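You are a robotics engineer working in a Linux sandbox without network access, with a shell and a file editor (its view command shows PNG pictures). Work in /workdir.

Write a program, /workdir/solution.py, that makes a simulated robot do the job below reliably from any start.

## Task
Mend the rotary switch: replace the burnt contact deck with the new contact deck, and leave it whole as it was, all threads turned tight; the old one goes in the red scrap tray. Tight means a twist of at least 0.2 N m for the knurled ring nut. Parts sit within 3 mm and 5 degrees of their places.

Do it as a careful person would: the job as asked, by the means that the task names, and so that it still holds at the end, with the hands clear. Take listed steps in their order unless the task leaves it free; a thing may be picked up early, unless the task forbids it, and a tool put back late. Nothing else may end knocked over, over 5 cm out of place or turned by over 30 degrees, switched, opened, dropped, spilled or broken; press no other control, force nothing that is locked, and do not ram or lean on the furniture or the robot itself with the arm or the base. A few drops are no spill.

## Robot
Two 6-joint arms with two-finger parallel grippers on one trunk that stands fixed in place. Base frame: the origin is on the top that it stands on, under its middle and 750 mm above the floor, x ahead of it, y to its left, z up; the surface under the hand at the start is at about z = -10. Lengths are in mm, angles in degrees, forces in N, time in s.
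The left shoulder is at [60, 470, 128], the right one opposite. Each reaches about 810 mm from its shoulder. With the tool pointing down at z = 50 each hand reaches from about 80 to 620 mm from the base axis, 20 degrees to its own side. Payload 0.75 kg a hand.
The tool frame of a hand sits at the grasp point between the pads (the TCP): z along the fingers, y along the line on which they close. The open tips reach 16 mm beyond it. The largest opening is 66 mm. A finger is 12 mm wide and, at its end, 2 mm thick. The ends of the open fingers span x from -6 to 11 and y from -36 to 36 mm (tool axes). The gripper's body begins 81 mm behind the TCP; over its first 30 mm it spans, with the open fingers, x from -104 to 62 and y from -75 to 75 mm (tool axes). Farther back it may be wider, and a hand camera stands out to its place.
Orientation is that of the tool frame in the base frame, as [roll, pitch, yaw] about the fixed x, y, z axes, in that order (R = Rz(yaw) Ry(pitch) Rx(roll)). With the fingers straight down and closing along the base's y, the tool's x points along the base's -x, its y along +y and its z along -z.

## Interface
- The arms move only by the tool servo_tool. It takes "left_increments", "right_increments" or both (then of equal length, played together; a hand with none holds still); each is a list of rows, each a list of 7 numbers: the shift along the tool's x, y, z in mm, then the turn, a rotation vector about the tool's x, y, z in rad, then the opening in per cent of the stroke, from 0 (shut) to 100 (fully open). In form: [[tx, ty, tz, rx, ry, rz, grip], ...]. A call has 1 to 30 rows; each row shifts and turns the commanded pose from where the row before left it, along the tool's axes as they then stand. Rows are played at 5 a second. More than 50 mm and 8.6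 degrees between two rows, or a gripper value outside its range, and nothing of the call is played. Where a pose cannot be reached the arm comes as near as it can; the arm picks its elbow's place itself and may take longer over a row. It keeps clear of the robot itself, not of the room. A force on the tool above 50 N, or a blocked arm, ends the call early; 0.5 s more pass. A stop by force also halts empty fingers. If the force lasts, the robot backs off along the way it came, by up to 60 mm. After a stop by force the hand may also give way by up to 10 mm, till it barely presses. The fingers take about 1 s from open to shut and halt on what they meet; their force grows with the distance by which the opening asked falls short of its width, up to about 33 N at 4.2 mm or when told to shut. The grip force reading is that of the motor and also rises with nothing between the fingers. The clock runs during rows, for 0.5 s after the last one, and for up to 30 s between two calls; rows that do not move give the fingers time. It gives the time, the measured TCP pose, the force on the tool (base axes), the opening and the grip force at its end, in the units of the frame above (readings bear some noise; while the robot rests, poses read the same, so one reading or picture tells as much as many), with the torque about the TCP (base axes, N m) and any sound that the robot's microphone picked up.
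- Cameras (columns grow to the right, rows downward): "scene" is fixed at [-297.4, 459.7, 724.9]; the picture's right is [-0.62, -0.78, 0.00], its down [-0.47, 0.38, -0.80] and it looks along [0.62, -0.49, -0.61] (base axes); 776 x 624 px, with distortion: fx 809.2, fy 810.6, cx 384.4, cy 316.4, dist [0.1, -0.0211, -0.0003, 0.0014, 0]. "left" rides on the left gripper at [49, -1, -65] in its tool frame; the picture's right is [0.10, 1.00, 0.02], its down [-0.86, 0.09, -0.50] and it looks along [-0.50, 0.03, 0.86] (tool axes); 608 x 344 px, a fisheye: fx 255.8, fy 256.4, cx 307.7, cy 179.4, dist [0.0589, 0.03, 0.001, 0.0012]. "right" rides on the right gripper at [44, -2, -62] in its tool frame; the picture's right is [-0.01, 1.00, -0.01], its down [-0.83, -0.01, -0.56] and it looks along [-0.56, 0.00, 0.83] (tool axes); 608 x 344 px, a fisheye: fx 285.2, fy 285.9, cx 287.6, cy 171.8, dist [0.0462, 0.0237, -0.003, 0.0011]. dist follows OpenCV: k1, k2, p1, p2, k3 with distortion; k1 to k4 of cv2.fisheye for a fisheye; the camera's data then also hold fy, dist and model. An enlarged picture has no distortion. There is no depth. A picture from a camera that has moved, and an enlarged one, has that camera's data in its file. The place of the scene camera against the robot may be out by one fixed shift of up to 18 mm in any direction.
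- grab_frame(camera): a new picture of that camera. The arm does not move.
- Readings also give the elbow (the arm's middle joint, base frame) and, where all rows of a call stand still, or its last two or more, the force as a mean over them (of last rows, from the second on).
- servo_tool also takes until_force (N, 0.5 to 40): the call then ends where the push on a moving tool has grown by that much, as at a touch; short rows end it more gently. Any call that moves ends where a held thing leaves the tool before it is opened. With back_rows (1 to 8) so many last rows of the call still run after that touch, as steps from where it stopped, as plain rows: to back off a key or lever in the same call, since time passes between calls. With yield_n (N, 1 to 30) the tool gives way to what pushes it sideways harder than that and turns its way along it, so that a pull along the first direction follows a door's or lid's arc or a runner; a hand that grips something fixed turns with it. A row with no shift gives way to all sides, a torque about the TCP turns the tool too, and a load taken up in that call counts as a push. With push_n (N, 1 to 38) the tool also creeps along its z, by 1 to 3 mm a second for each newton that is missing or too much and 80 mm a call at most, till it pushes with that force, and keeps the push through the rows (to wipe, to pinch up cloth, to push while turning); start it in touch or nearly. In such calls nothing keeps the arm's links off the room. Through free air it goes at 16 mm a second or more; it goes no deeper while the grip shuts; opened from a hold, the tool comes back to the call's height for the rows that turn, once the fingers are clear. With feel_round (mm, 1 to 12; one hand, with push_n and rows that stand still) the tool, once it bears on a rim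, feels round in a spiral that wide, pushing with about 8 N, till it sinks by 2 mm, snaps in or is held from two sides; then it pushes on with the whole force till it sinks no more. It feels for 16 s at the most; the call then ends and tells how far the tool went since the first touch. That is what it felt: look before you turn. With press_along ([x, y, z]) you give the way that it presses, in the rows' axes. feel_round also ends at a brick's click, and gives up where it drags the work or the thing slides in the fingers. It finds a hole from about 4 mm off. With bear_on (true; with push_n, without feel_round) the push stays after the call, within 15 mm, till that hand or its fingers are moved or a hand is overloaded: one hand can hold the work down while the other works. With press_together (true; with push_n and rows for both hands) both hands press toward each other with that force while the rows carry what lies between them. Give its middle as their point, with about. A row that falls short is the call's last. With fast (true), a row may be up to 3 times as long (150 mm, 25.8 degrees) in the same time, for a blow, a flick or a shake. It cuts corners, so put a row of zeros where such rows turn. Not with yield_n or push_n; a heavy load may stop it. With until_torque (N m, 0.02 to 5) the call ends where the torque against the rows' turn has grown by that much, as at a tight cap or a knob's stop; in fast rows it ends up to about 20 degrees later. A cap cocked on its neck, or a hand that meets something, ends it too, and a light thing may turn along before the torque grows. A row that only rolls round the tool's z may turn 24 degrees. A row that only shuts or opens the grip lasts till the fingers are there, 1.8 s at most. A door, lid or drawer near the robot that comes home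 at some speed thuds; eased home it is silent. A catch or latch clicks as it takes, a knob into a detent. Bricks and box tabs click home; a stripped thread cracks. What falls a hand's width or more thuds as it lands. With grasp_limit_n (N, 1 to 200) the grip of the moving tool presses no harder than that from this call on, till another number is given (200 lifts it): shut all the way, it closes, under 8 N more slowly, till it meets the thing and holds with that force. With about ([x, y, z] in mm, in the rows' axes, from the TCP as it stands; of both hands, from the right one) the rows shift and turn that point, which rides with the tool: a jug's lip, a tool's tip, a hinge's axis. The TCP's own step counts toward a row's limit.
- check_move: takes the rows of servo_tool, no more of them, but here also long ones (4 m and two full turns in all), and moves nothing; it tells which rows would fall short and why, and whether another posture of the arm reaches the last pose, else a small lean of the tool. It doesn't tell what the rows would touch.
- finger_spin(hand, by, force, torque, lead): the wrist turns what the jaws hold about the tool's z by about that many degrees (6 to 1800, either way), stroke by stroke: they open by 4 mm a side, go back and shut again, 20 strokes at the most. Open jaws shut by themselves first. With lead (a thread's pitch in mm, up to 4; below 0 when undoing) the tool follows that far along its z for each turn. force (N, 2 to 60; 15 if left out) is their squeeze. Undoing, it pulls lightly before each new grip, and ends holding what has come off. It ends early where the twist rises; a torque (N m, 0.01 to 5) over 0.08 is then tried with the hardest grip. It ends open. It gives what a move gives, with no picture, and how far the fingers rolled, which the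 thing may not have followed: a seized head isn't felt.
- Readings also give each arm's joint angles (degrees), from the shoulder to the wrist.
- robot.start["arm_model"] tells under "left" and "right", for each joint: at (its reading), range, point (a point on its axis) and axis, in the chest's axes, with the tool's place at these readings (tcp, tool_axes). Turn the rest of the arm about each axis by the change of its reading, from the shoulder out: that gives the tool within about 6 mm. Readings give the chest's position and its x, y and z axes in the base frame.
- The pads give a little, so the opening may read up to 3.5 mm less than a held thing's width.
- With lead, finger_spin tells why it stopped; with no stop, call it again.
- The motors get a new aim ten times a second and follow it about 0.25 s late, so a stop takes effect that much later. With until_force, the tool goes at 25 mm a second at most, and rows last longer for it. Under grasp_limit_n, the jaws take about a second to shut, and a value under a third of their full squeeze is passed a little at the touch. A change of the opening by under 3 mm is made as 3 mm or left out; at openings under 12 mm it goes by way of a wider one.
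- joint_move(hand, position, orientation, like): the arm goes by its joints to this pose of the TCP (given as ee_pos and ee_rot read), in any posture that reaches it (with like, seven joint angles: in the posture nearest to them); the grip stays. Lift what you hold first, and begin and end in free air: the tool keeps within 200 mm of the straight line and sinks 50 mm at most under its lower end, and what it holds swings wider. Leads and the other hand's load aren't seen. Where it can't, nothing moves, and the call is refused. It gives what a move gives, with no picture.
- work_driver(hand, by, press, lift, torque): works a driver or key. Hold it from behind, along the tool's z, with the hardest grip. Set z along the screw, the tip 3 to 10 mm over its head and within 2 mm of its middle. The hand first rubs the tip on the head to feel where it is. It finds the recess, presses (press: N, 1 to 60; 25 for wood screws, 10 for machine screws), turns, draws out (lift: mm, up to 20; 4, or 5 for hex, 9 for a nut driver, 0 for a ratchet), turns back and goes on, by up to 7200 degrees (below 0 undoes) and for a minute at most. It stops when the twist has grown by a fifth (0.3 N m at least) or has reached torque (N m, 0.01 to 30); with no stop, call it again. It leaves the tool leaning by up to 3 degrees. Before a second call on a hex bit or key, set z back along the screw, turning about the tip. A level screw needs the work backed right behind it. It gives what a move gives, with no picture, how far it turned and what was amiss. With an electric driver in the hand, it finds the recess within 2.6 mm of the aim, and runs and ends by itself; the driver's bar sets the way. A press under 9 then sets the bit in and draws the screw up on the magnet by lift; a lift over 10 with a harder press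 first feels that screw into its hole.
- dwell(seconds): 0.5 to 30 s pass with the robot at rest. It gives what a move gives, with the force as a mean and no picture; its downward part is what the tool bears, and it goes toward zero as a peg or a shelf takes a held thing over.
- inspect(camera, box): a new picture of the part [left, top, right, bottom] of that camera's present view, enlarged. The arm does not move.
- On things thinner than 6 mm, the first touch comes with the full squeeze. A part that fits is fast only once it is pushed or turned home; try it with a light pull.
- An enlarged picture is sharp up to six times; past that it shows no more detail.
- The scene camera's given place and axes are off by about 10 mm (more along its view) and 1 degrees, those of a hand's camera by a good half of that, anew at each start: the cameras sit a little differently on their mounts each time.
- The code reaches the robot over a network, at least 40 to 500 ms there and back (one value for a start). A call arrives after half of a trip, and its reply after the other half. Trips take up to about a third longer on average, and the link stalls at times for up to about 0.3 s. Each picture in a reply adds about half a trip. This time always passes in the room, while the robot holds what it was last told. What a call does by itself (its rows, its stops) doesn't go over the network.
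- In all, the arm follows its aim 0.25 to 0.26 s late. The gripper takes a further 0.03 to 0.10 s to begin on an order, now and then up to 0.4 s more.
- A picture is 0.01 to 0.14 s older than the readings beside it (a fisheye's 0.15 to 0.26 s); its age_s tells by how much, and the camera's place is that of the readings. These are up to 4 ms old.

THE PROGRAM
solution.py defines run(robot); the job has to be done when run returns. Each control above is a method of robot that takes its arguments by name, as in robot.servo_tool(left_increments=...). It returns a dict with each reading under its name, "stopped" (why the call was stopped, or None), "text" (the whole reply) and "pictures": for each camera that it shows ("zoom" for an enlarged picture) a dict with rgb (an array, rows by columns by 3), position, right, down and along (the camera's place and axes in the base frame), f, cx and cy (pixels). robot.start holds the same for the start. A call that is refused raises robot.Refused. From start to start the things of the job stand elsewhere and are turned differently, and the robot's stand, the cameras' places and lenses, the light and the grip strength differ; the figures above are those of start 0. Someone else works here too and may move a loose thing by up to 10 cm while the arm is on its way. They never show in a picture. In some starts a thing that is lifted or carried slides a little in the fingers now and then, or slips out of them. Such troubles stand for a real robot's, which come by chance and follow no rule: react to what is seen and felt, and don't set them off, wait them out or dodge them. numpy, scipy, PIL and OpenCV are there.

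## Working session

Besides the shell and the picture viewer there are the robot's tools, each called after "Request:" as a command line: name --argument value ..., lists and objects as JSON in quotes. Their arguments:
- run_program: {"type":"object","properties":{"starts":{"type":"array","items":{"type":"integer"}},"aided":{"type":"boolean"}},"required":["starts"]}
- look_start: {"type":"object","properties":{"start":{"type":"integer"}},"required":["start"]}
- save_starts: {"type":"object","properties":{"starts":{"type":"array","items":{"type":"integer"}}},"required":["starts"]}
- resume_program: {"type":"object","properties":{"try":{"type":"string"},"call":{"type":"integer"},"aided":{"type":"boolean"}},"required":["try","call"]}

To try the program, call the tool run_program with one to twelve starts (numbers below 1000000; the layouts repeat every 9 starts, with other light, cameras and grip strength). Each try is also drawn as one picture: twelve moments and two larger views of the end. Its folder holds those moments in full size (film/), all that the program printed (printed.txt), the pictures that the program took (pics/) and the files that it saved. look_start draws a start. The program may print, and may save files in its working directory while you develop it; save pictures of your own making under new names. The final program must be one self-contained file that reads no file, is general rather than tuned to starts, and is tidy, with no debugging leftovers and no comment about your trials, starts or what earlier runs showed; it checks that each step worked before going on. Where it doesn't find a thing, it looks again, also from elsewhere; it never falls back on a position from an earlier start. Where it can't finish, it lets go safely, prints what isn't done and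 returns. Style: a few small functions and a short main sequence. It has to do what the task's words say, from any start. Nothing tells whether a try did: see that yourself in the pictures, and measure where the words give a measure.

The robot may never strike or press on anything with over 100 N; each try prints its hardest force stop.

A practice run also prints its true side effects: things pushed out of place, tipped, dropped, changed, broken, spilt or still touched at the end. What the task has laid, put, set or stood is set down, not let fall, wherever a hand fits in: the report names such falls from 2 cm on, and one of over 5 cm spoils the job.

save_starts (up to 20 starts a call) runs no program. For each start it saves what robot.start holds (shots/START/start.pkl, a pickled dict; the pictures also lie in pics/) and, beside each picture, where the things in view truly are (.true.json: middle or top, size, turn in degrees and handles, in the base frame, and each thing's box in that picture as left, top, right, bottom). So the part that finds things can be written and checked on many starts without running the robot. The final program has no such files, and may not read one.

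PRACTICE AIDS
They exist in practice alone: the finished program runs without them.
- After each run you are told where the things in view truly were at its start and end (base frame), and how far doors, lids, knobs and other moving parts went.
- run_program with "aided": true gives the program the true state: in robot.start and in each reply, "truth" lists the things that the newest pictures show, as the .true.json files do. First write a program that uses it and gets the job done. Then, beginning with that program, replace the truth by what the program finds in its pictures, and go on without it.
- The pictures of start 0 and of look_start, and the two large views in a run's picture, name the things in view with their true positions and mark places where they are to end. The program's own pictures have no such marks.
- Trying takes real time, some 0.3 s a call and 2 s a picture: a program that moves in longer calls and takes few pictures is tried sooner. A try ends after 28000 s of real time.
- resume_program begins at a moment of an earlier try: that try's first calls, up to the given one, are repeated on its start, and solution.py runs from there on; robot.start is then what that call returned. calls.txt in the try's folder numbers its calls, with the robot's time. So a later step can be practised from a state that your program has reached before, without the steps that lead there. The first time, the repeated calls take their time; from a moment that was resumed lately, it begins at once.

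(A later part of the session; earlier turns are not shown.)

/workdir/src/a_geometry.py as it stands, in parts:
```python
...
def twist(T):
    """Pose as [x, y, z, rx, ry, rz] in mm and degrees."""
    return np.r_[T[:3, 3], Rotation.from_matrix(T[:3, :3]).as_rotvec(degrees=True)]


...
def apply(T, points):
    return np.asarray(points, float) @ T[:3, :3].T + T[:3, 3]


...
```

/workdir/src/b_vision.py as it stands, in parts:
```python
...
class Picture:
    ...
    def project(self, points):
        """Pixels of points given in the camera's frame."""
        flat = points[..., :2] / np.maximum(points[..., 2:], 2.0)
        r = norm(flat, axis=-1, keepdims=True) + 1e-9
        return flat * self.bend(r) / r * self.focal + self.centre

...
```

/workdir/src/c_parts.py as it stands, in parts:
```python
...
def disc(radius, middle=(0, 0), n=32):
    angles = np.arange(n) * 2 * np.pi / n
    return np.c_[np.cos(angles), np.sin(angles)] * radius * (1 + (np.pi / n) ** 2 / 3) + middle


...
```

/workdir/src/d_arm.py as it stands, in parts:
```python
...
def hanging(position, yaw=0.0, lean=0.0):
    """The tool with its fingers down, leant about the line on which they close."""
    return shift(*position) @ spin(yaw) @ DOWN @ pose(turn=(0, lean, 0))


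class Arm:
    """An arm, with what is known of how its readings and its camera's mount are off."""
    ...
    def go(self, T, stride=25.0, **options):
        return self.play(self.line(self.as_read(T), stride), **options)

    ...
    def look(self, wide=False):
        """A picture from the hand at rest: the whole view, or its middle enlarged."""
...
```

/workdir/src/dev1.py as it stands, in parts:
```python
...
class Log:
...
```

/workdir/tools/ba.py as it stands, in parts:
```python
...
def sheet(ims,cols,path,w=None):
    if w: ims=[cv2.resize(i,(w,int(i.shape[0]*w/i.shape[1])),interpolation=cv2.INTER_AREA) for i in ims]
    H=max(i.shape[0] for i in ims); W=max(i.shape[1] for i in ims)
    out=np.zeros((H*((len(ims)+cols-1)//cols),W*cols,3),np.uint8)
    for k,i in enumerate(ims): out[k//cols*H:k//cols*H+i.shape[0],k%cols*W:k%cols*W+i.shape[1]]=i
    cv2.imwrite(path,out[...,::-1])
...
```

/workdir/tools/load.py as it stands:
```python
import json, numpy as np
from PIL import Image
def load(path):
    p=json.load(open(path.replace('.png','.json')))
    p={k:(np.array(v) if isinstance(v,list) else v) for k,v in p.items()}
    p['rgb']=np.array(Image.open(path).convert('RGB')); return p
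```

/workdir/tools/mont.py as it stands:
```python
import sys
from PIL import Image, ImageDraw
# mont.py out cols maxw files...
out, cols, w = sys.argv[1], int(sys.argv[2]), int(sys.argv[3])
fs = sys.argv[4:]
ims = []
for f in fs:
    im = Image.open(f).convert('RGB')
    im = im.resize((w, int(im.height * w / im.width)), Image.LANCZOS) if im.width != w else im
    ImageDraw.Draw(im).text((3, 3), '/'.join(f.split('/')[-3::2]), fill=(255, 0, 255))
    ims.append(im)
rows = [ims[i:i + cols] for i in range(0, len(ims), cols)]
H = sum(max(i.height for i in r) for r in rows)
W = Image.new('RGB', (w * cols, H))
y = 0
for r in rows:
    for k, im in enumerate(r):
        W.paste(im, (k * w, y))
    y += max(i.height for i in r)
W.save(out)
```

View /tmp/m.png

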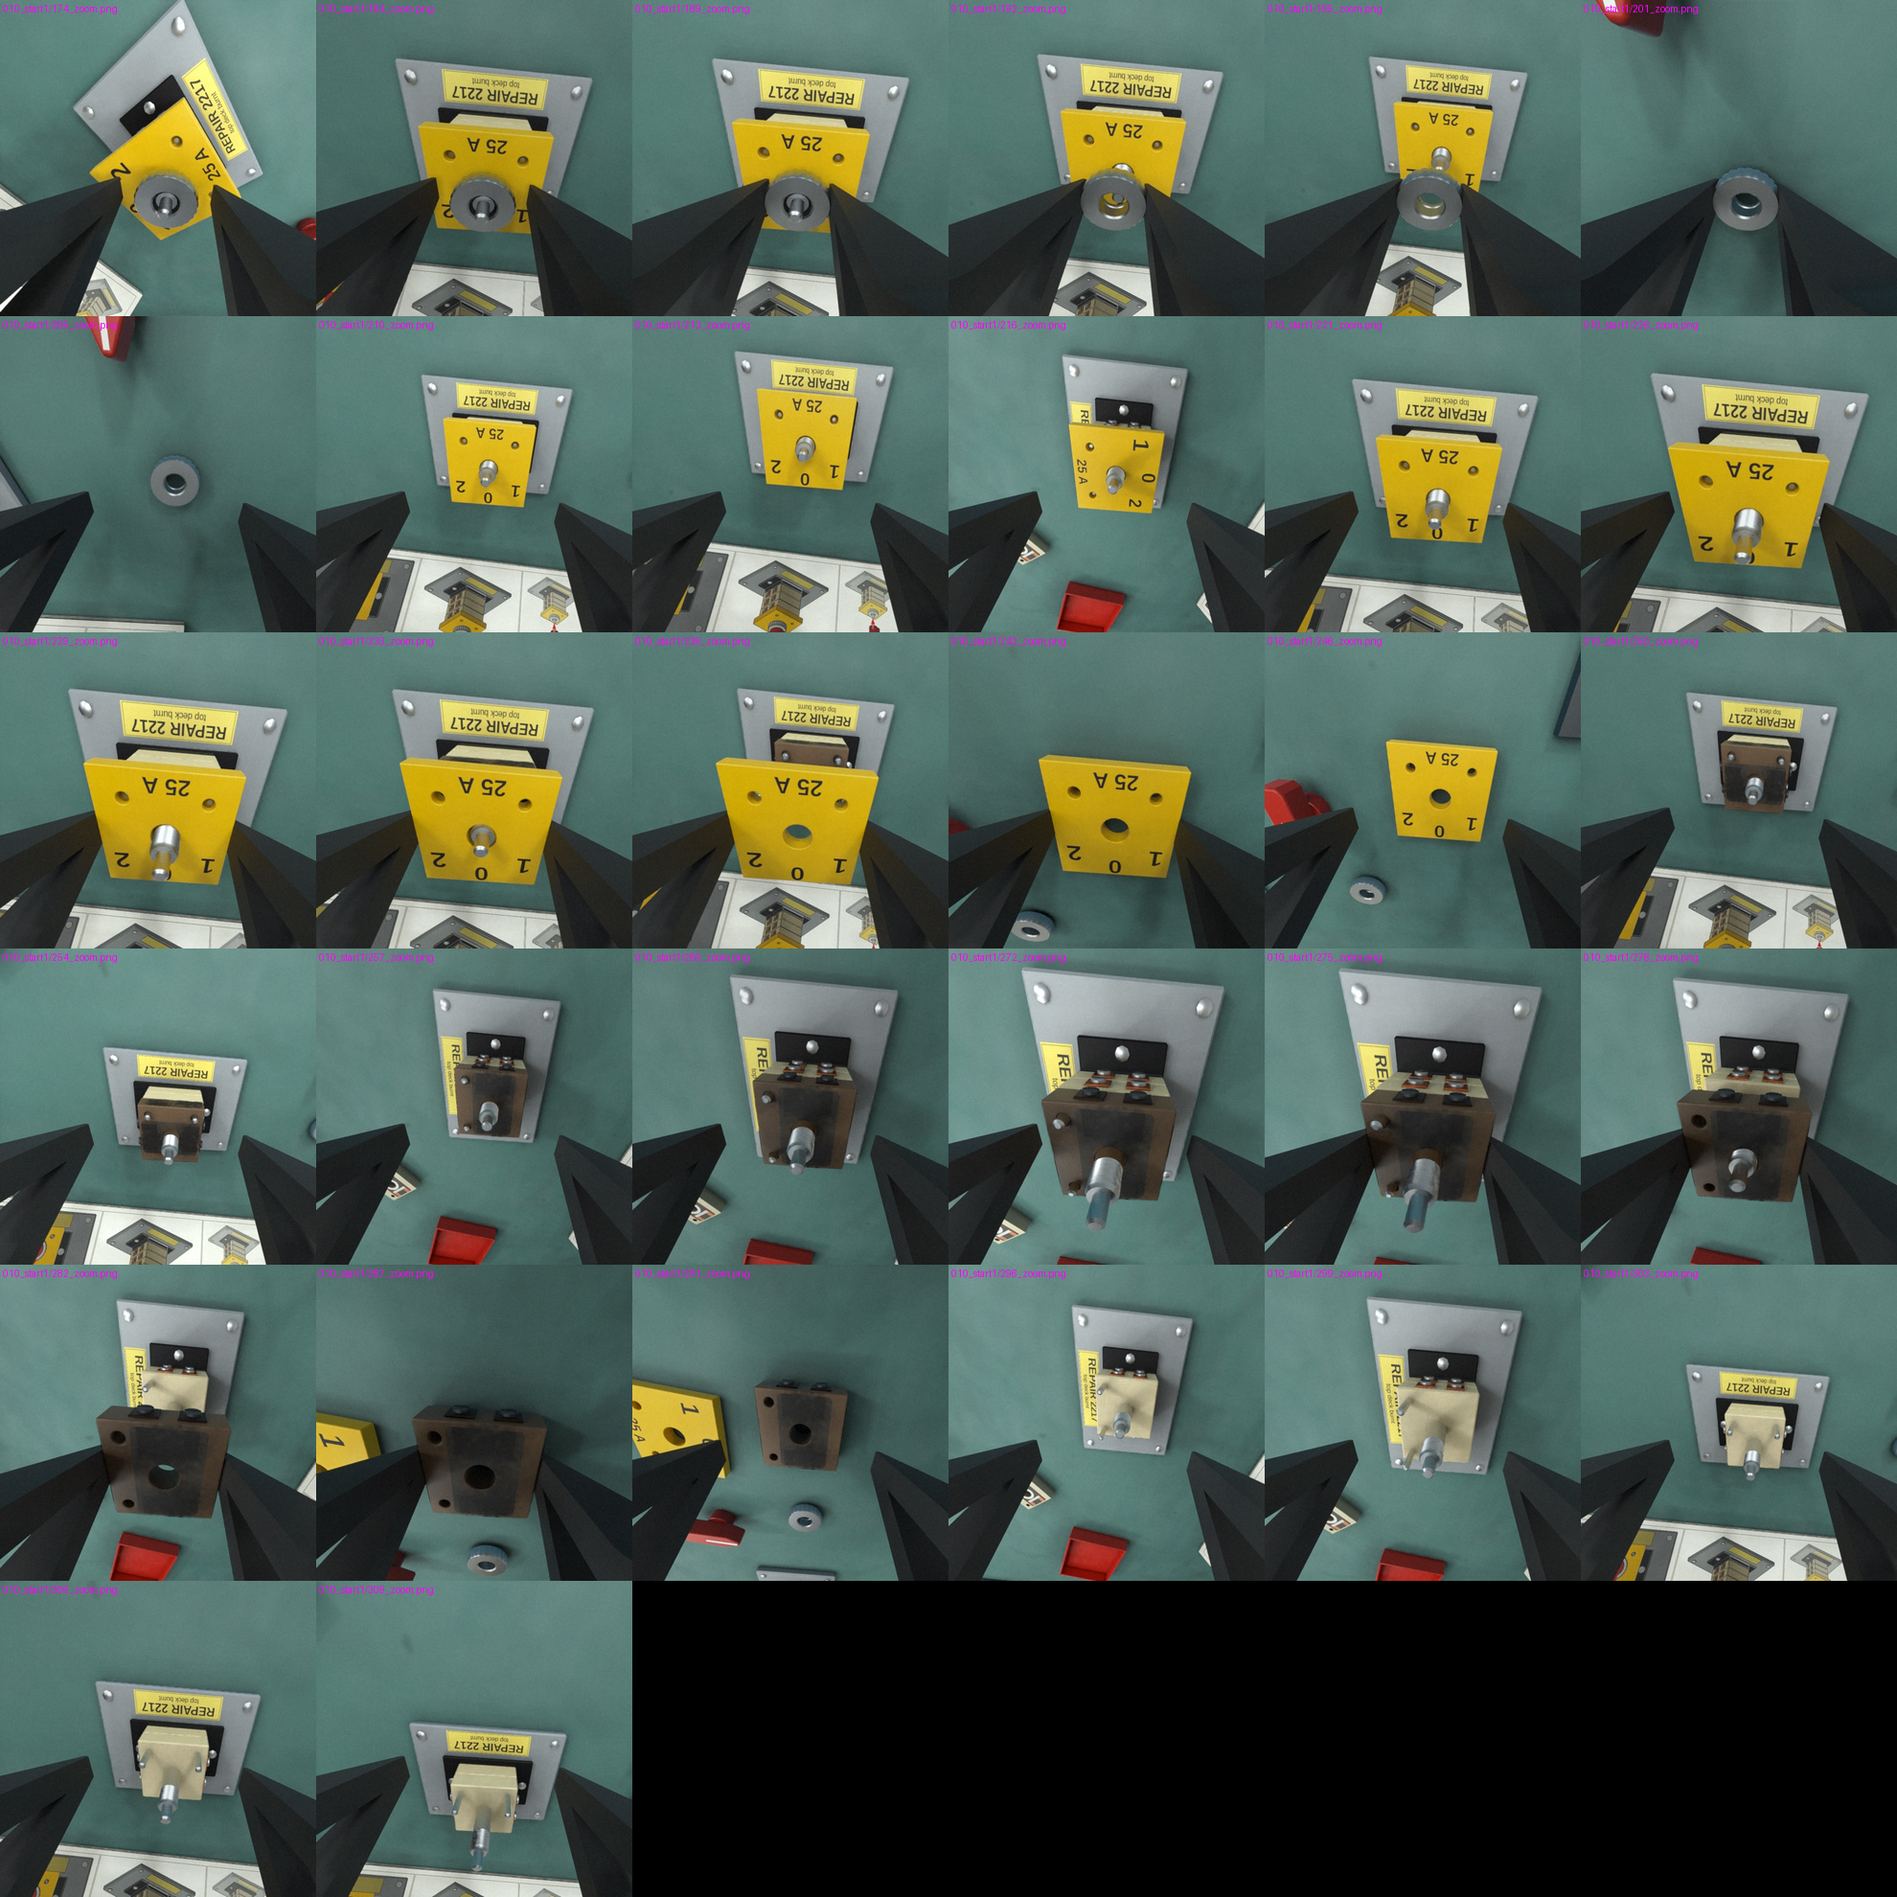

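```bash
cd /workdir; cat > /tmp/t.py <<'E'
import sys; sys.path[:0]=['/workdir/src','/workdir/tools']
from ba import *
def crop(n,cx,cy,r=110):
    im=cv2.imread(f'/workdir/data/tear1/{n}_zoom.png')[...,::-1]; return cv2.resize(im[cy-r:cy+r,cx-r:cx+r],(520,520),interpolation=cv2.INTER_CUBIC)
sheet([crop(309,320,460),crop(272,310,430,130),crop(229,320,380),crop(236,320,360,130),crop(195,320,350),crop(282,315,385,135)],3,'/tmp/m.png')
E
python3 /tmp/t.py; cat src/models0.py | head -40
```

```text
from b_vision import *
GREY, BLACK, BEIGE, YELLOW, LABEL = (150, 152, 160), (25, 25, 27), (200, 195, 160), (225, 190, 30), (235, 220, 100)
RED, WHITE, COPPER, SLATE, STEEL, SOOT = (190, 45, 45), (225, 225, 225), (215, 135, 85), (85, 80, 70), (170, 170, 175), (70, 55, 42)
def rect(x0,x1,y0,y1): return np.array([(x0,y0),(x1,y0),(x1,y1),(x0,y1)],float)
def square(h): return rect(-h,h,-h,h)
def disc(r,x=0,y=0,n=32):
    a=np.arange(n)*2*np.pi/n; r=r*(1+(np.pi/n)**2/3)
    return np.c_[x+r*np.cos(a),y+r*np.sin(a)]
def prism(o,z0,z1,c,top=None): return np.c_[o,np.full(len(o),z0)],np.c_[o if top is None else top,np.full(len(o),z1)],c
def paint(o,z,c): return prism(o,z,z,c)
def mirrored(h): h=np.array(h,float); return np.r_[h,h[::-1]*(-1,1)]
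def lifted(sol,z): return [(a+(0,0,z),b+(0,0,z),c) for a,b,c in sol]
P=dict(bx=60.0,by=46,bz=6.8,lx=32.7,ly0=-43.5,ly1=-26.9,fx=37,fy=22.8,fz=10.2,blk=22.8,d=22.3,z1=18.9,z3=48.2,dh=15.0,ph=8.0,hx=16,hy=-16.5,phr=2.4,
  k0=-21.7,k1=22.9,kz=84,kz0=10.5,kz1=24.9,kw=6.2,kb=3.8,ky0=-19,ky1=12,kt=2,s0=-3.3,s1=21.7,sw=1.1,hub=10,nz=73,nh=10,nr=13.8,bev=0.8,
  dd=22.3,wx=20.5,wy0=-12.5,wy1=15.5,rr=9.3,dhr=6.3,dpr=2.6,dhx=16,dhy=-16.5,b0=10.5,b1=13.7,by0=-9,by1=11,c0=10,c1=20.5,cy0=-10,cy1=-4.5,cy2=7,cy3=12.5)
def base_s(p):
    g=type('',(),p)
    return [prism(rect(-g.bx,g.bx,-g.by,g.by),0,g.bz,GREY),paint(rect(-g.lx,g.lx,g.ly0,g.ly1),g.bz,LABEL),prism(rect(-g.fx,g.fx,-g.fy,g.fy),g.bz,g.fz,BLACK),
        prism(square(g.blk),g.fz,g.z1,BLACK),prism(square(g.d),g.z1,g.z3,BEIGE)]
def burnt_s(p):
    g=type('',(),p); return [prism(square(g.d),0,g.dh,SOOT)]
def plate_s(p):
    g=type('',(),p); return [prism(square(27),0,g.ph,YELLOW)]+[paint(disc(g.phr,x,g.hy,16),g.ph,(130,100,20)) for x in(-g.hx,g.hx)]
def nut_s(p):
    g=type('',(),p); return [prism(disc(g.nr),0,g.nh,STEEL)]
def knob_s(p):
    g=type('',(),p)
    return [prism(disc(g.hub),0,g.kz0,RED),prism(mirrored([(g.kb,g.k0),(g.kw,g.ky0),(g.kw,g.ky1),(g.kt,g.k1)]),g.kz0,g.kz1,RED),paint(rect(-g.sw,g.sw,g.s0,g.s1),g.kz1,WHITE)]
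def whole(p):
    return Shape(base_s(p)+lifted(burnt_s(p),p['z3'])+lifted(plate_s(p),p['z3']+p['dh'])+lifted(nut_s(p),p['nz'])+lifted(knob_s(p),p['kz']))
def deck_s(p):
    g=type('',(),p); h=g.dh
    s=[prism(square(g.dd),0,h,BEIGE),paint(mirrored([(g.wx-1.5,g.wy0),(g.wx,g.wy0+1.5),(g.wx,g.wy1-1.5),(g.wx-1.5,g.wy1)]),h,SLATE),paint(disc(g.rr),h,WHITE),paint(disc(g.dhr),h,SLATE)]
    for k in (-1,1):
        s+=[paint(disc(g.dpr,k*g.dhx,g.dhy,16),h,SLATE),paint(rect(*sorted((k*g.c0,k*g.c1)),g.cy0,g.cy1),h,COPPER),paint(rect(*sorted((k*g.c0,k*g.c1)),g.cy2,g.cy3),h,COPPER),paint(rect(*sorted((k*g.b0,k*g.b1)),g.by0,g.by1),h,WHITE)]
    return s
P.update({'bx': 60.65, 'by': 46.61, 'bz': 5.93, 'lx': 32.86, 'ly0': -43.94, 'ly1': -26.47, 'fx': 36.86, 'fy': 22.56, 'fz': 10, 'blk': 22.29, 'd': 22.26, 'z1': 18.95, 'z3': 48.51, 'dh': 14.99, 'ph': 7.89, 'hx': 15.88, 'hy': -16.0, 'phr': 2.42, 'k0': -21.23, 'k1': 22.92, 'kz0': 11.18, 'kz1': 25.03, 'kw': 6.13, 'kb': 3.66, 'ky0': -18.65, 'ky1': 13.42, 'kt': 1.66, 's0': -2.94, 's1': 21.8, 'sw': 1.1, 'hub': 10.17, 'nz': 72.14, 'nh': 10.13, 'nr': 13.62, 'kz': 83.91})
P.update({'wx': 20.61, 'wy0': -11.67, 'wy1': 15.2, 'rr': 9.46, 'dhr': 6.23, 'dpr': 2.46, 'dhx': 15.82, 'dhy': -15.8, 'b0': 10.22, 'b1': 13.51, 'by0': -8.63, 'by1': 11.22, 'c0': 9.84, 'c1': 20.64, 'cy0': -9.46, 'cy1': -4.44, 'cy2': 7.13, 'cy3': 12.15})
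P.update(lz=.5,dz=.5,sz=.1,bc=.8,dd=22.26)
def base_s(p):
```

View /tmp/m.png

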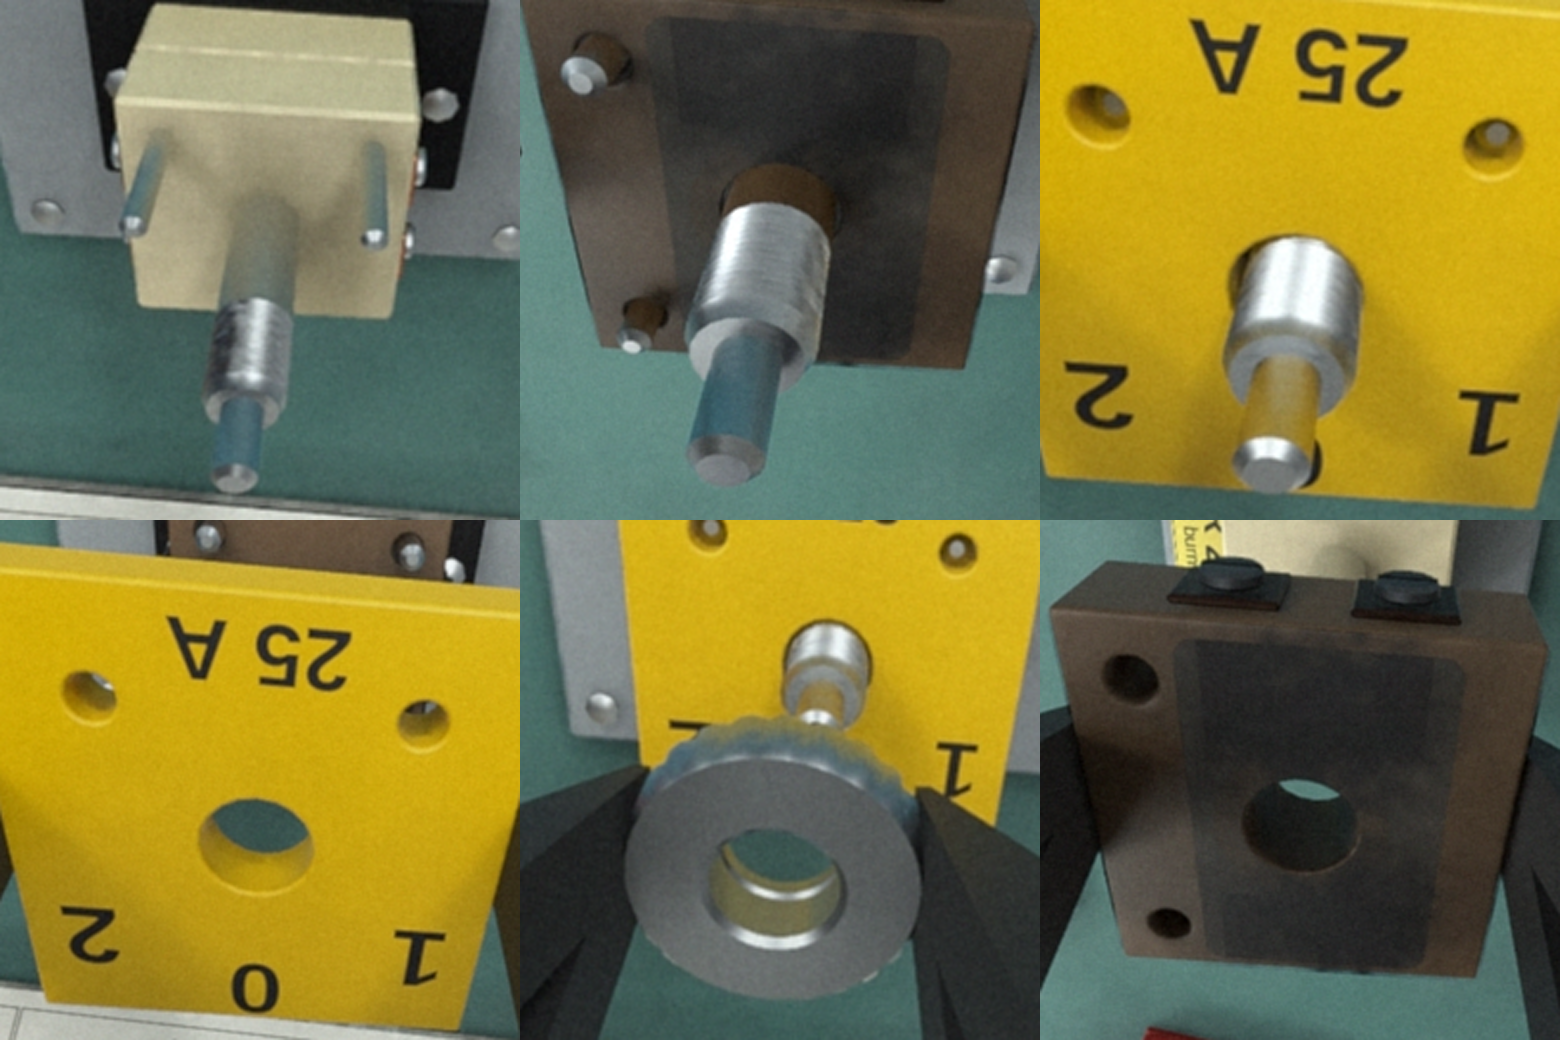

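```bash
cd /workdir; cat > /tmp/t.py <<'E'
import sys; sys.path[:0]=['/workdir/src','/workdir/tools']
from dev1 import *
from ba import *
s=.993
rings=[(2.0,0,0,97.6),(3.0,0,0,96.4),(3.0,0,0,82.6),(5.0,0,0,82.6),(5.75,0,0,80),(5.75,0,0,70),(5.75,0,0,63.6)]+[(r,x,y,z) for x,y in PINS for r,z in((.9,69),(1.85,67.8),(1.85,63.6))]
def crop(n,r=110):
    d=pickle.load(open(f'/workdir/data/tear1/{n}.pkl','rb')); pic,T=d['pic'],d['T']; cx,cy=pic.project(apply(T,(0,-4,75))).astype(int); cy=min(cy,608-r)
    k=760/(2*r); im=cv2.resize(pic.rgb[cy-r:cy+r,cx-r:cx+r],(760,760),interpolation=cv2.INTER_CUBIC)
    for R,x,y,z in rings:
        p=(pic.project(apply(T,np.c_[disc(R,(x,y),24),np.full(24,z)]*s))-(cx-r,cy-r)+.5)*k-.5
        for q in p: cv2.circle(im,tuple(q.round().astype(int).tolist()),1,(255,0,255),-1)
    return im
sheet([crop('e4',90),crop('b4'),crop('p5',90),crop('e1',90)],2,'/tmp/m.png')
E
python3 /tmp/t.py
```

```text
(no output)
```

View /tmp/m.png

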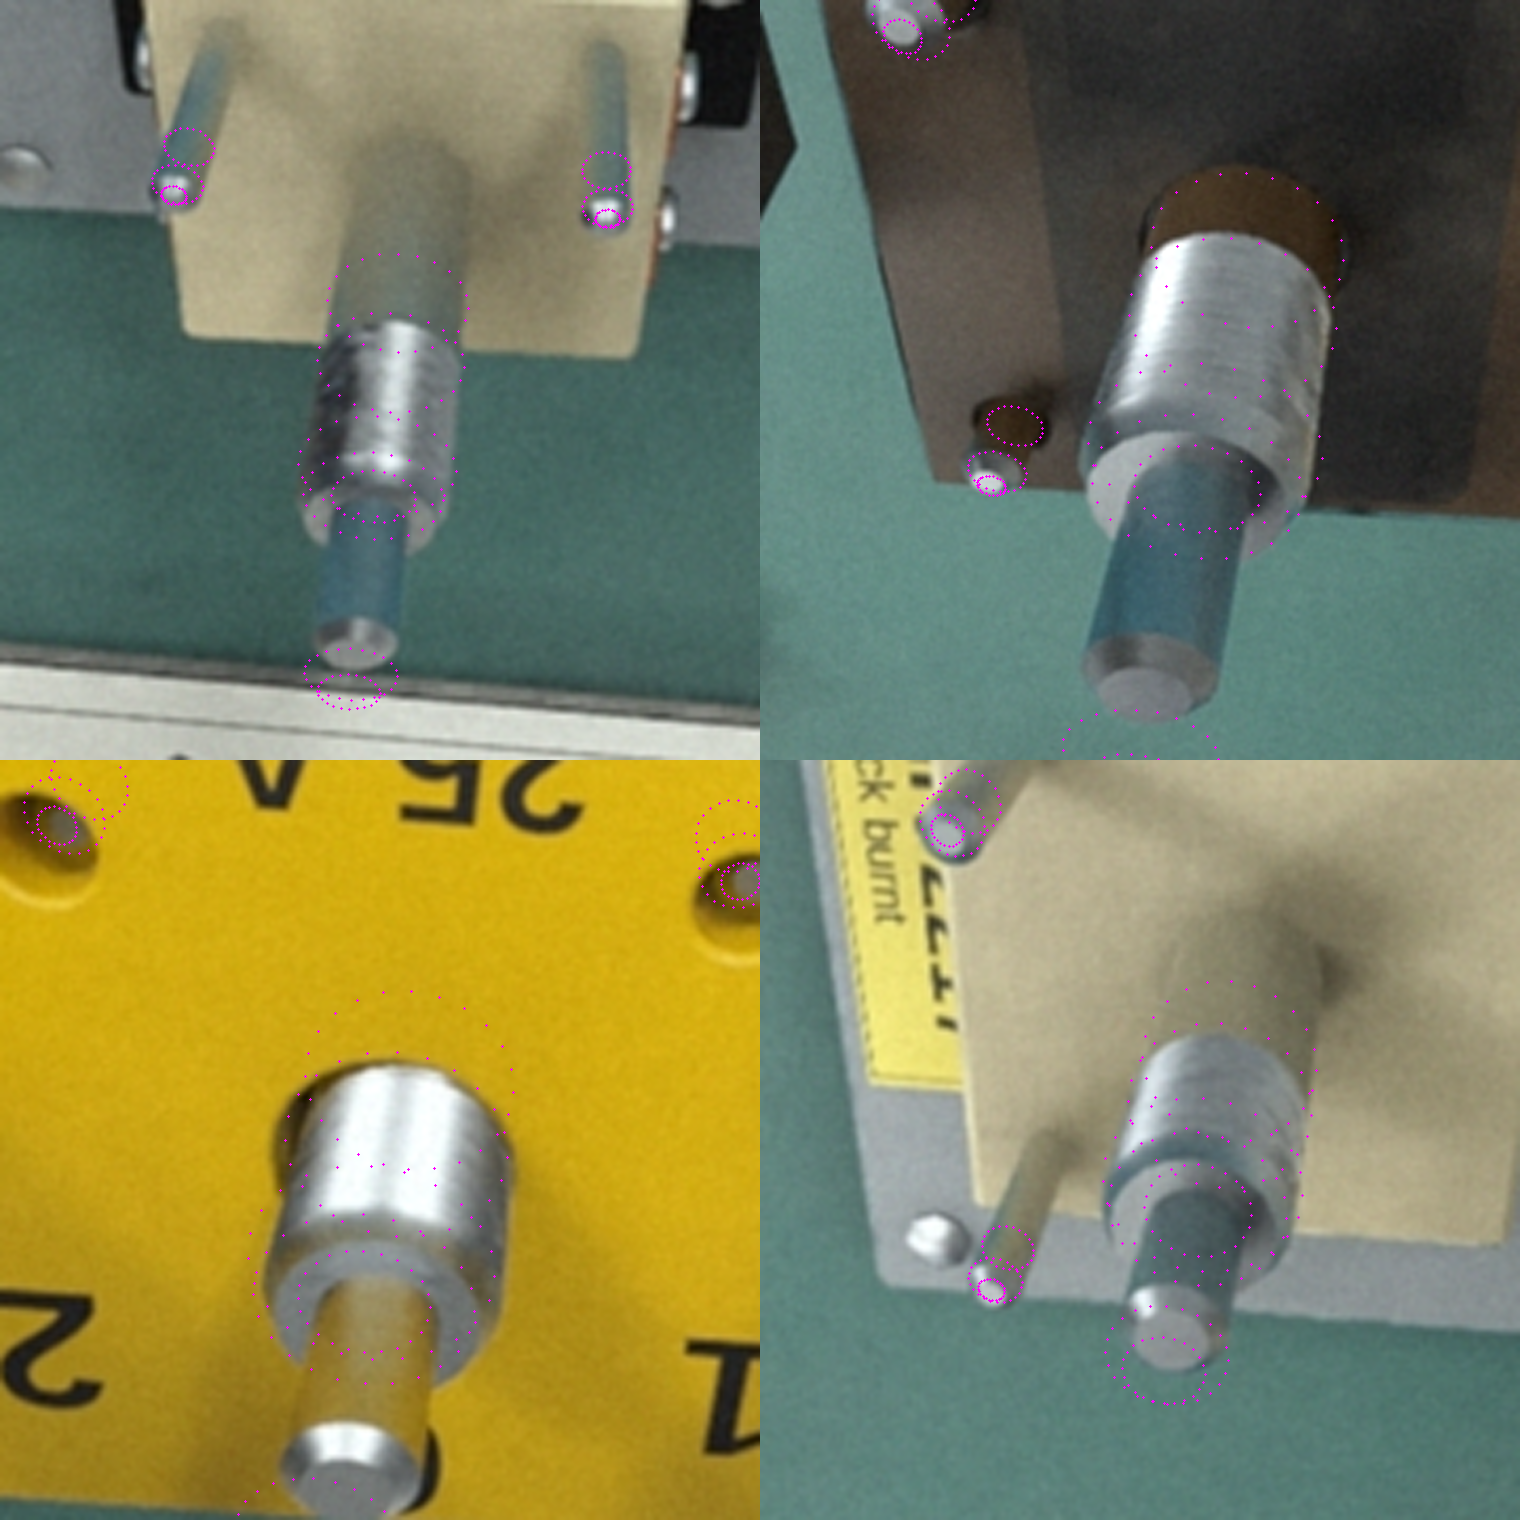

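```bash
cd /workdir
python3 - <<'E'
import json,glob,numpy as np
for i in range(18):
    o={}
    for f in glob.glob(f'shots/{i}/pics/*.true.json'):
        for t in json.load(open(f)) if isinstance(json.load(open(f)),list) else json.load(open(f))['things']:
            o[t['name']]=t
    if i==0: print(o)
    print(i,*[f"{k.split()[-2][:5]} {np.round(o[k].get('middle',o[k].get('top'))[:2]).astype(int).tolist()} {o[k].get('turn',o[k].get('turned'))}" for k in ('scale plate','new contact deck','red scrap tray','switch leaflet') if k in o], o.get('scale plate',{}).get('size'))
E
tail -2 runs/010_start1/calls.txt; ls runs/010_start1/film
```

```text
{'new contact deck': {'name': 'new contact deck', 'centre': [193.0, -26.0, -2.0], 'size': [51.0, 46.0, 15.0], 'yaw': -24.0, 'tilt': 0, 'foot_top_z': [-10.0, 6.0], 'box': [155, -56, 215, 8]}, 'scale plate': {'name': 'scale plate', 'centre': [300.0, 106.0, 60.0], 'size': [56.0, 56.0, 9.0], 'yaw': -82.0, 'tilt': 0, 'foot_top_z': [55.0, 64.0], 'box': [243, 43, 303, 100]}, 'knurled ring nut': {'name': 'knurled ring nut', 'centre': [300.0, 106.0, 71.0], 'size': [29.0, 29.0, 11.0], 'yaw': -3.0, 'tilt': 0, 'foot_top_z': [66.0, 77.0], 'box': [258, 59, 289, 88]}, 'pointer knob': {'name': 'pointer knob', 'centre': [301.0, 106.0, 90.0], 'size': [21.0, 46.0, 26.0], 'yaw': -82.0, 'tilt': 0, 'foot_top_z': [77.0, 103.0], 'box': [258, 51, 284, 104]}, 'burnt contact deck': {'name': 'burnt contact deck', 'centre': [300.0, 106.0, 48.0], 'size': [51.0, 46.0, 15.0], 'yaw': -82.0, 'tilt': 0, 'foot_top_z': [40.0, 55.0]}, 'red scrap tray': {'name': 'red scrap tray', 'centre': [287.0, -186.0, 1.0], 'size': [126.0, 99.0, 22.0], 'yaw': -86.0, 'tilt': 0, 'foot_top_z': [-10.0, 12.0], 'box': [34, 0, 144, 102]}, 'switch leaflet': {'name': 'switch leaflet', 'centre':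 [494.0, 223.0, 114.0], 'size': [392.0, 180.0, 247.0], 'yaw': -85.0, 'tilt': 0, 'foot_top_z': [-10.0, 238.0], 'box': [157, 149, 527, 371]}}
268 342.3 s inspect
269 343.6 s servo_tool
00_76s.png
01_87s.png
02_103s.png
03_117s.png
04_140s.png
05_157s.png
06_186s.png
07_208s.png
08_249s.png
09_276s.png
10_325s.png
11_344s.pngTraceback (most recent call last):
  File "<stdin>", line 8, in <module>
TypeError: 'NoneType' object is not subscriptable
```

View /workdir/runs/010_start1/film.png

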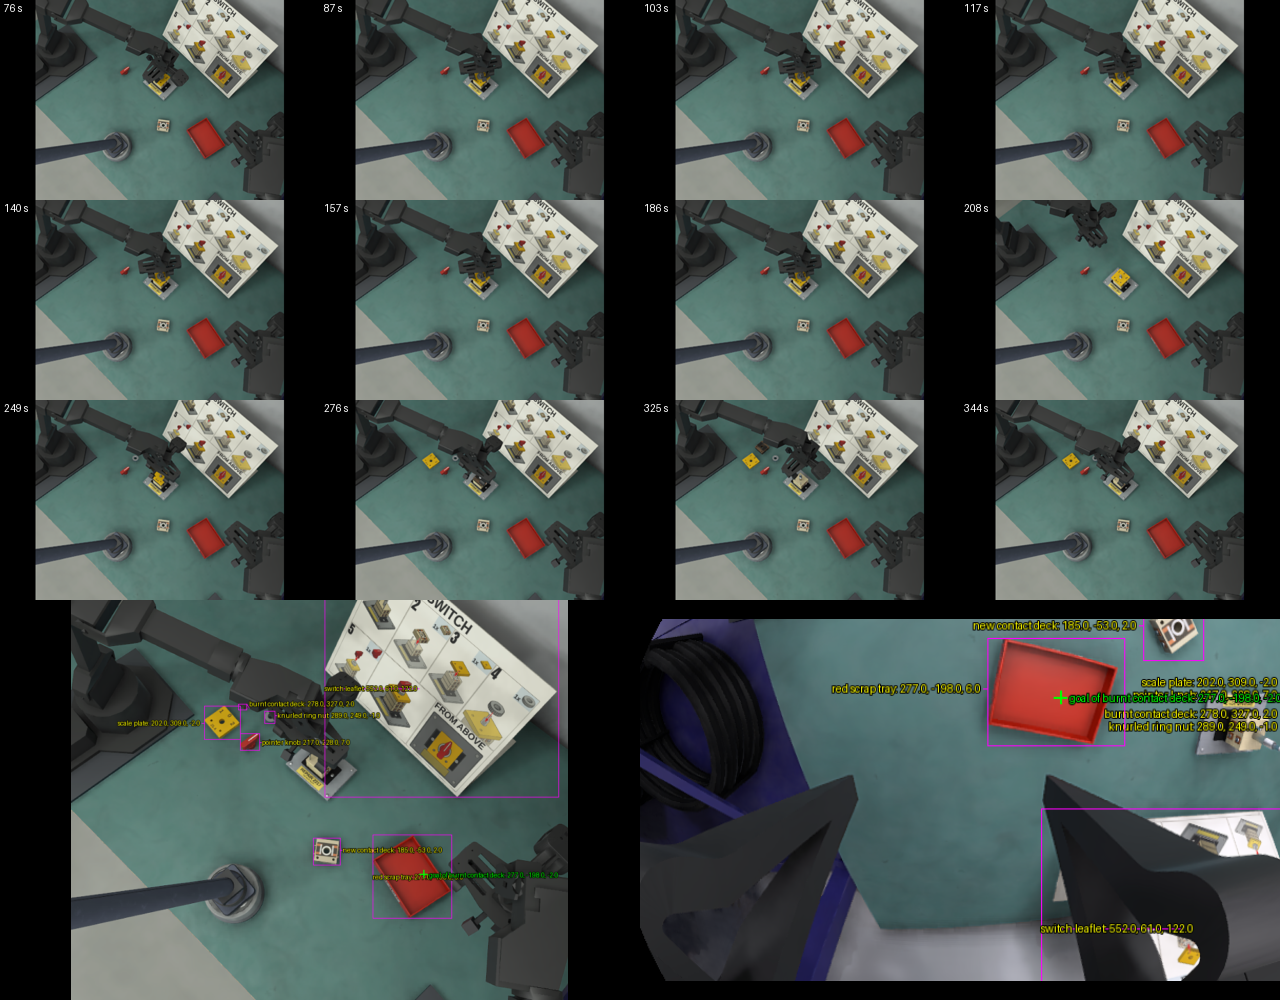

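```bash
cd /workdir; cat > tools/truth.py <<'E'
import json,glob,numpy as np
def truth(i):
    o={}
    for f in glob.glob(f'/workdir/shots/{i}/pics/*.true.json'):
        j=json.load(open(f))
        for t in (j if isinstance(j,list) else j['things']): o[t['name']]=t
    return o
if __name__=='__main__':
    import sys
    for i in sys.argv[1:]:
        o=truth(i); print(i,*[f"{k.split()[-1][:5]} {np.round(o[k]['centre'][:2]).astype(int).tolist()} {o[k]['yaw']:.0f}" for k in ('scale plate','new contact deck','red scrap tray','switch leaflet') if k in o], o.get('scale plate',{}).get('size',[0])[0],o.get('switch leaflet',{}).get('size'),o.get('red scrap tray',{}).get('size'),len(o))
E
python3 tools/truth.py $(seq 0 17); python3 tools/mont.py /tmp/m.png 3 620 data/wide/*/021_scene.png
```

```text
0 plate [300, 106] -82 deck [193, -26] -24 tray [287, -186] -86 leafl [494, 223] -85 56.0 [392.0, 180.0, 247.0] [126.0, 99.0, 22.0] 7
1 plate [296, 90] -84 deck [185, -53] -48 tray [277, -198] -100 leafl [552, 61] -89 54.0 [406.0, 186.0, 256.0] [128.0, 94.0, 23.0] 7
2 plate [307, -19] -104 deck [242, -172] -74 tray [246, -361] -79 55.0 None [126.0, 98.0, 22.0] 6
3 plate [305, 25] -102 deck [114, -14] -70 tray [335, -136] -99 leafl [592, 64] -100 54.0 [390.0, 179.0, 246.0] [129.0, 98.0, 24.0] 7
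4 plate [240, 93] -76 deck [176, -25] -53 tray [369, -160] -91 leafl [440, 226] -71 58.0 [437.0, 200.0, 276.0] [122.0, 98.0, 22.0] 7
5 plate [298, 71] -86 deck [133, -4] -87 tray [392, -260] -68 leafl [498, 184] -69 56.0 [438.0, 201.0, 276.0] [123.0, 98.0, 22.0] 7
6 plate [310, 11] -101 deck [200, -138] -80 tray [435, -273] -128 leafl [477, 76] -100 54.0 [436.0, 200.0, 276.0] [129.0, 93.0, 23.0] 7
7 plate [326, 17] -100 deck [119, -58] -100 tray [364, -238] -105 leafl [506, 65] -98 55.0 [435.0, 200.0, 275.0] [130.0, 93.0, 24.0] 7
8 plate [292, 84] -87 deck [248, -45] -114 tray [411, -163] -88 leafl [485, 187] -78 54.0 [406.0, 186.0, 257.0] [122.0, 94.0, 23.0] 7
9 plate [300, 106] -82 deck [193, -26] -24 tray [287, -186] -86 leafl [494, 223] -85 56.0 [392.0, 180.0, 247.0] [126.0, 99.0, 22.0] 7
10 plate [296, 90] -84 deck [185, -53] -48 tray [277, -198] -100 leafl [552, 61] -89 54.0 [406.0, 186.0, 256.0] [128.0, 94.0, 23.0] 7
11 plate [307, -19] -104 deck [242, -172] -74 tray [246, -361] -79 leafl [533, 47] -95 55.0 [445.0, 204.0, 281.0] [126.0, 98.0, 22.0] 7
12 plate [305, 25] -102 deck [114, -14] -70 tray [335, -136] -99 leafl [592, 64] -100 54.0 [390.0, 179.0, 246.0] [129.0, 98.0, 24.0] 7
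13 plate [240, 93] -76 deck [176, -25] -53 tray [369, -160] -91 leafl [440, 226] -71 58.0 [437.0, 200.0, 276.0] [122.0, 98.0, 22.0] 7
14 plate [298, 71] -86 deck [133, -4] -87 tray [392, -260] -68 leafl [498, 184] -69 56.0 [438.0, 201.0, 276.0] [123.0, 98.0, 22.0] 7
15 plate [310, 11] -101 deck [200, -138] -80 tray [435, -273] -128 leafl [477, 76] -100 54.0 [436.0, 200.0, 276.0] [129.0, 93.0, 23.0] 7
16 plate [326, 17] -100 deck [119, -58] -100 tray [364, -237] -105 leafl [506, 65] -98 55.0 [435.0, 200.0, 275.0] [130.0, 93.0, 24.0] 7
17 plate [292, 84] -87 deck [248, -45] -114 tray [411, -163] -88 leafl [485, 187] -78 54.0 [406.0, 186.0, 257.0] [122.0, 94.0, 23.0] 7
```

View /tmp/m.png

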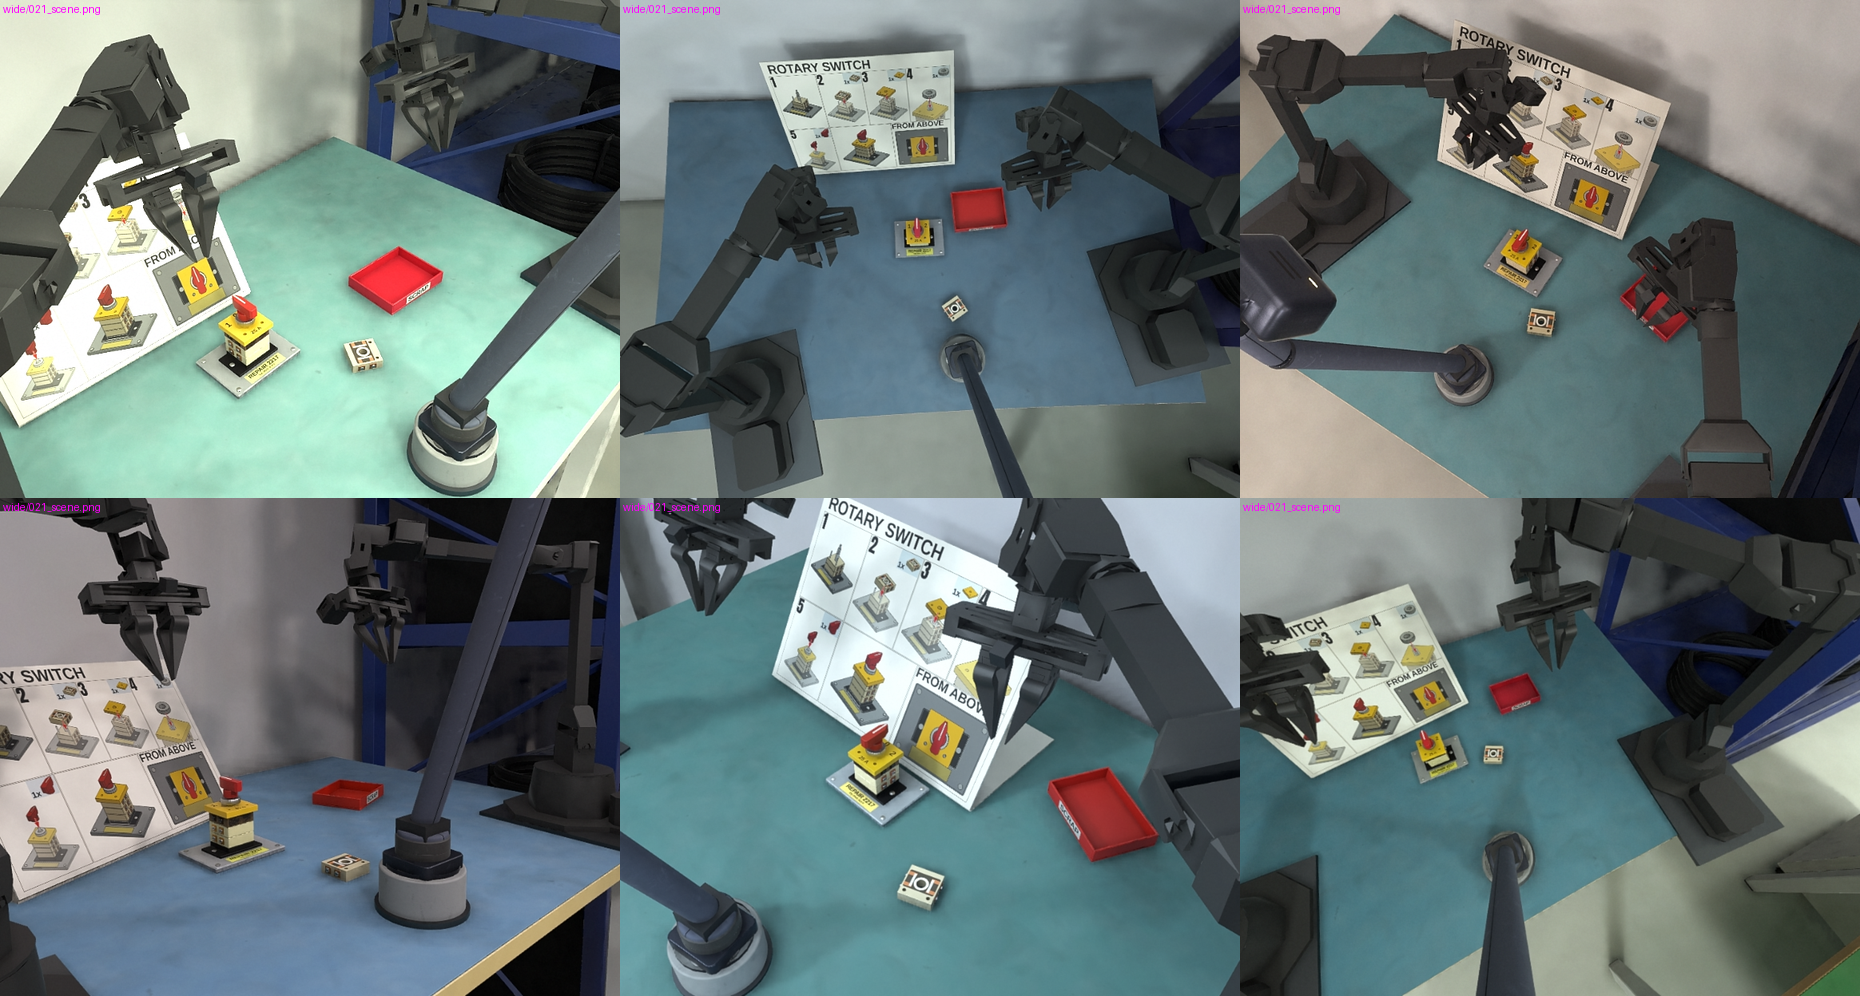

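```bash
cd /workdir; cat > solution.py <<'E'
import sys; sys.path.insert(0,'/workdir/src')
from dev1 import *
def run(robot):
    robot=Log(robot); L=Arm(robot,'left'); R=Arm(robot,'right')
    R.go(hanging([200,-330,300],0)); L.go(hanging([200,150,300],0)); L.go(hanging([200,150,150],0))
    R.go(hanging([200,-330,300],90)); R.go(hanging([200,-150,230],90,55))
    for i,y in enumerate((0,-90,-180)):
        L.go(hanging([200,150,150],y)); p=R.look(); pickle.dump((p,L.reading),open(f'g{i}.pkl','wb'))
    L.go(hanging([200,150,150],-90)); L.go(hanging([200,150,150],0)); R.go(hanging([200,-330,300],90))
    def check(T):
        st=twist(inv(L.command)@T); r=robot.check_move(left_increments=[[*st[:3].tolist(),*np.radians(st[3:]).tolist(),100]]); return r
    print(check(hanging([114,-14,15],-70)))
    for p,y in [((114,-14,15),110),((114,-14,15),0),((114,-14,15),-179),((90,0,15),-90),((70,0,15),0),((119,-58,15),-100),((119,-58,130),-100),((100,-100,15),-90),((60,-110,15),-90),((300,-100,15),0),((200,330,15),0),((150,400,15),0),((60,280,15),0),((200,150,150),150)]:
        print(p,y,check(hanging(p,y))['text'])
E
```

```text
(no output)
```

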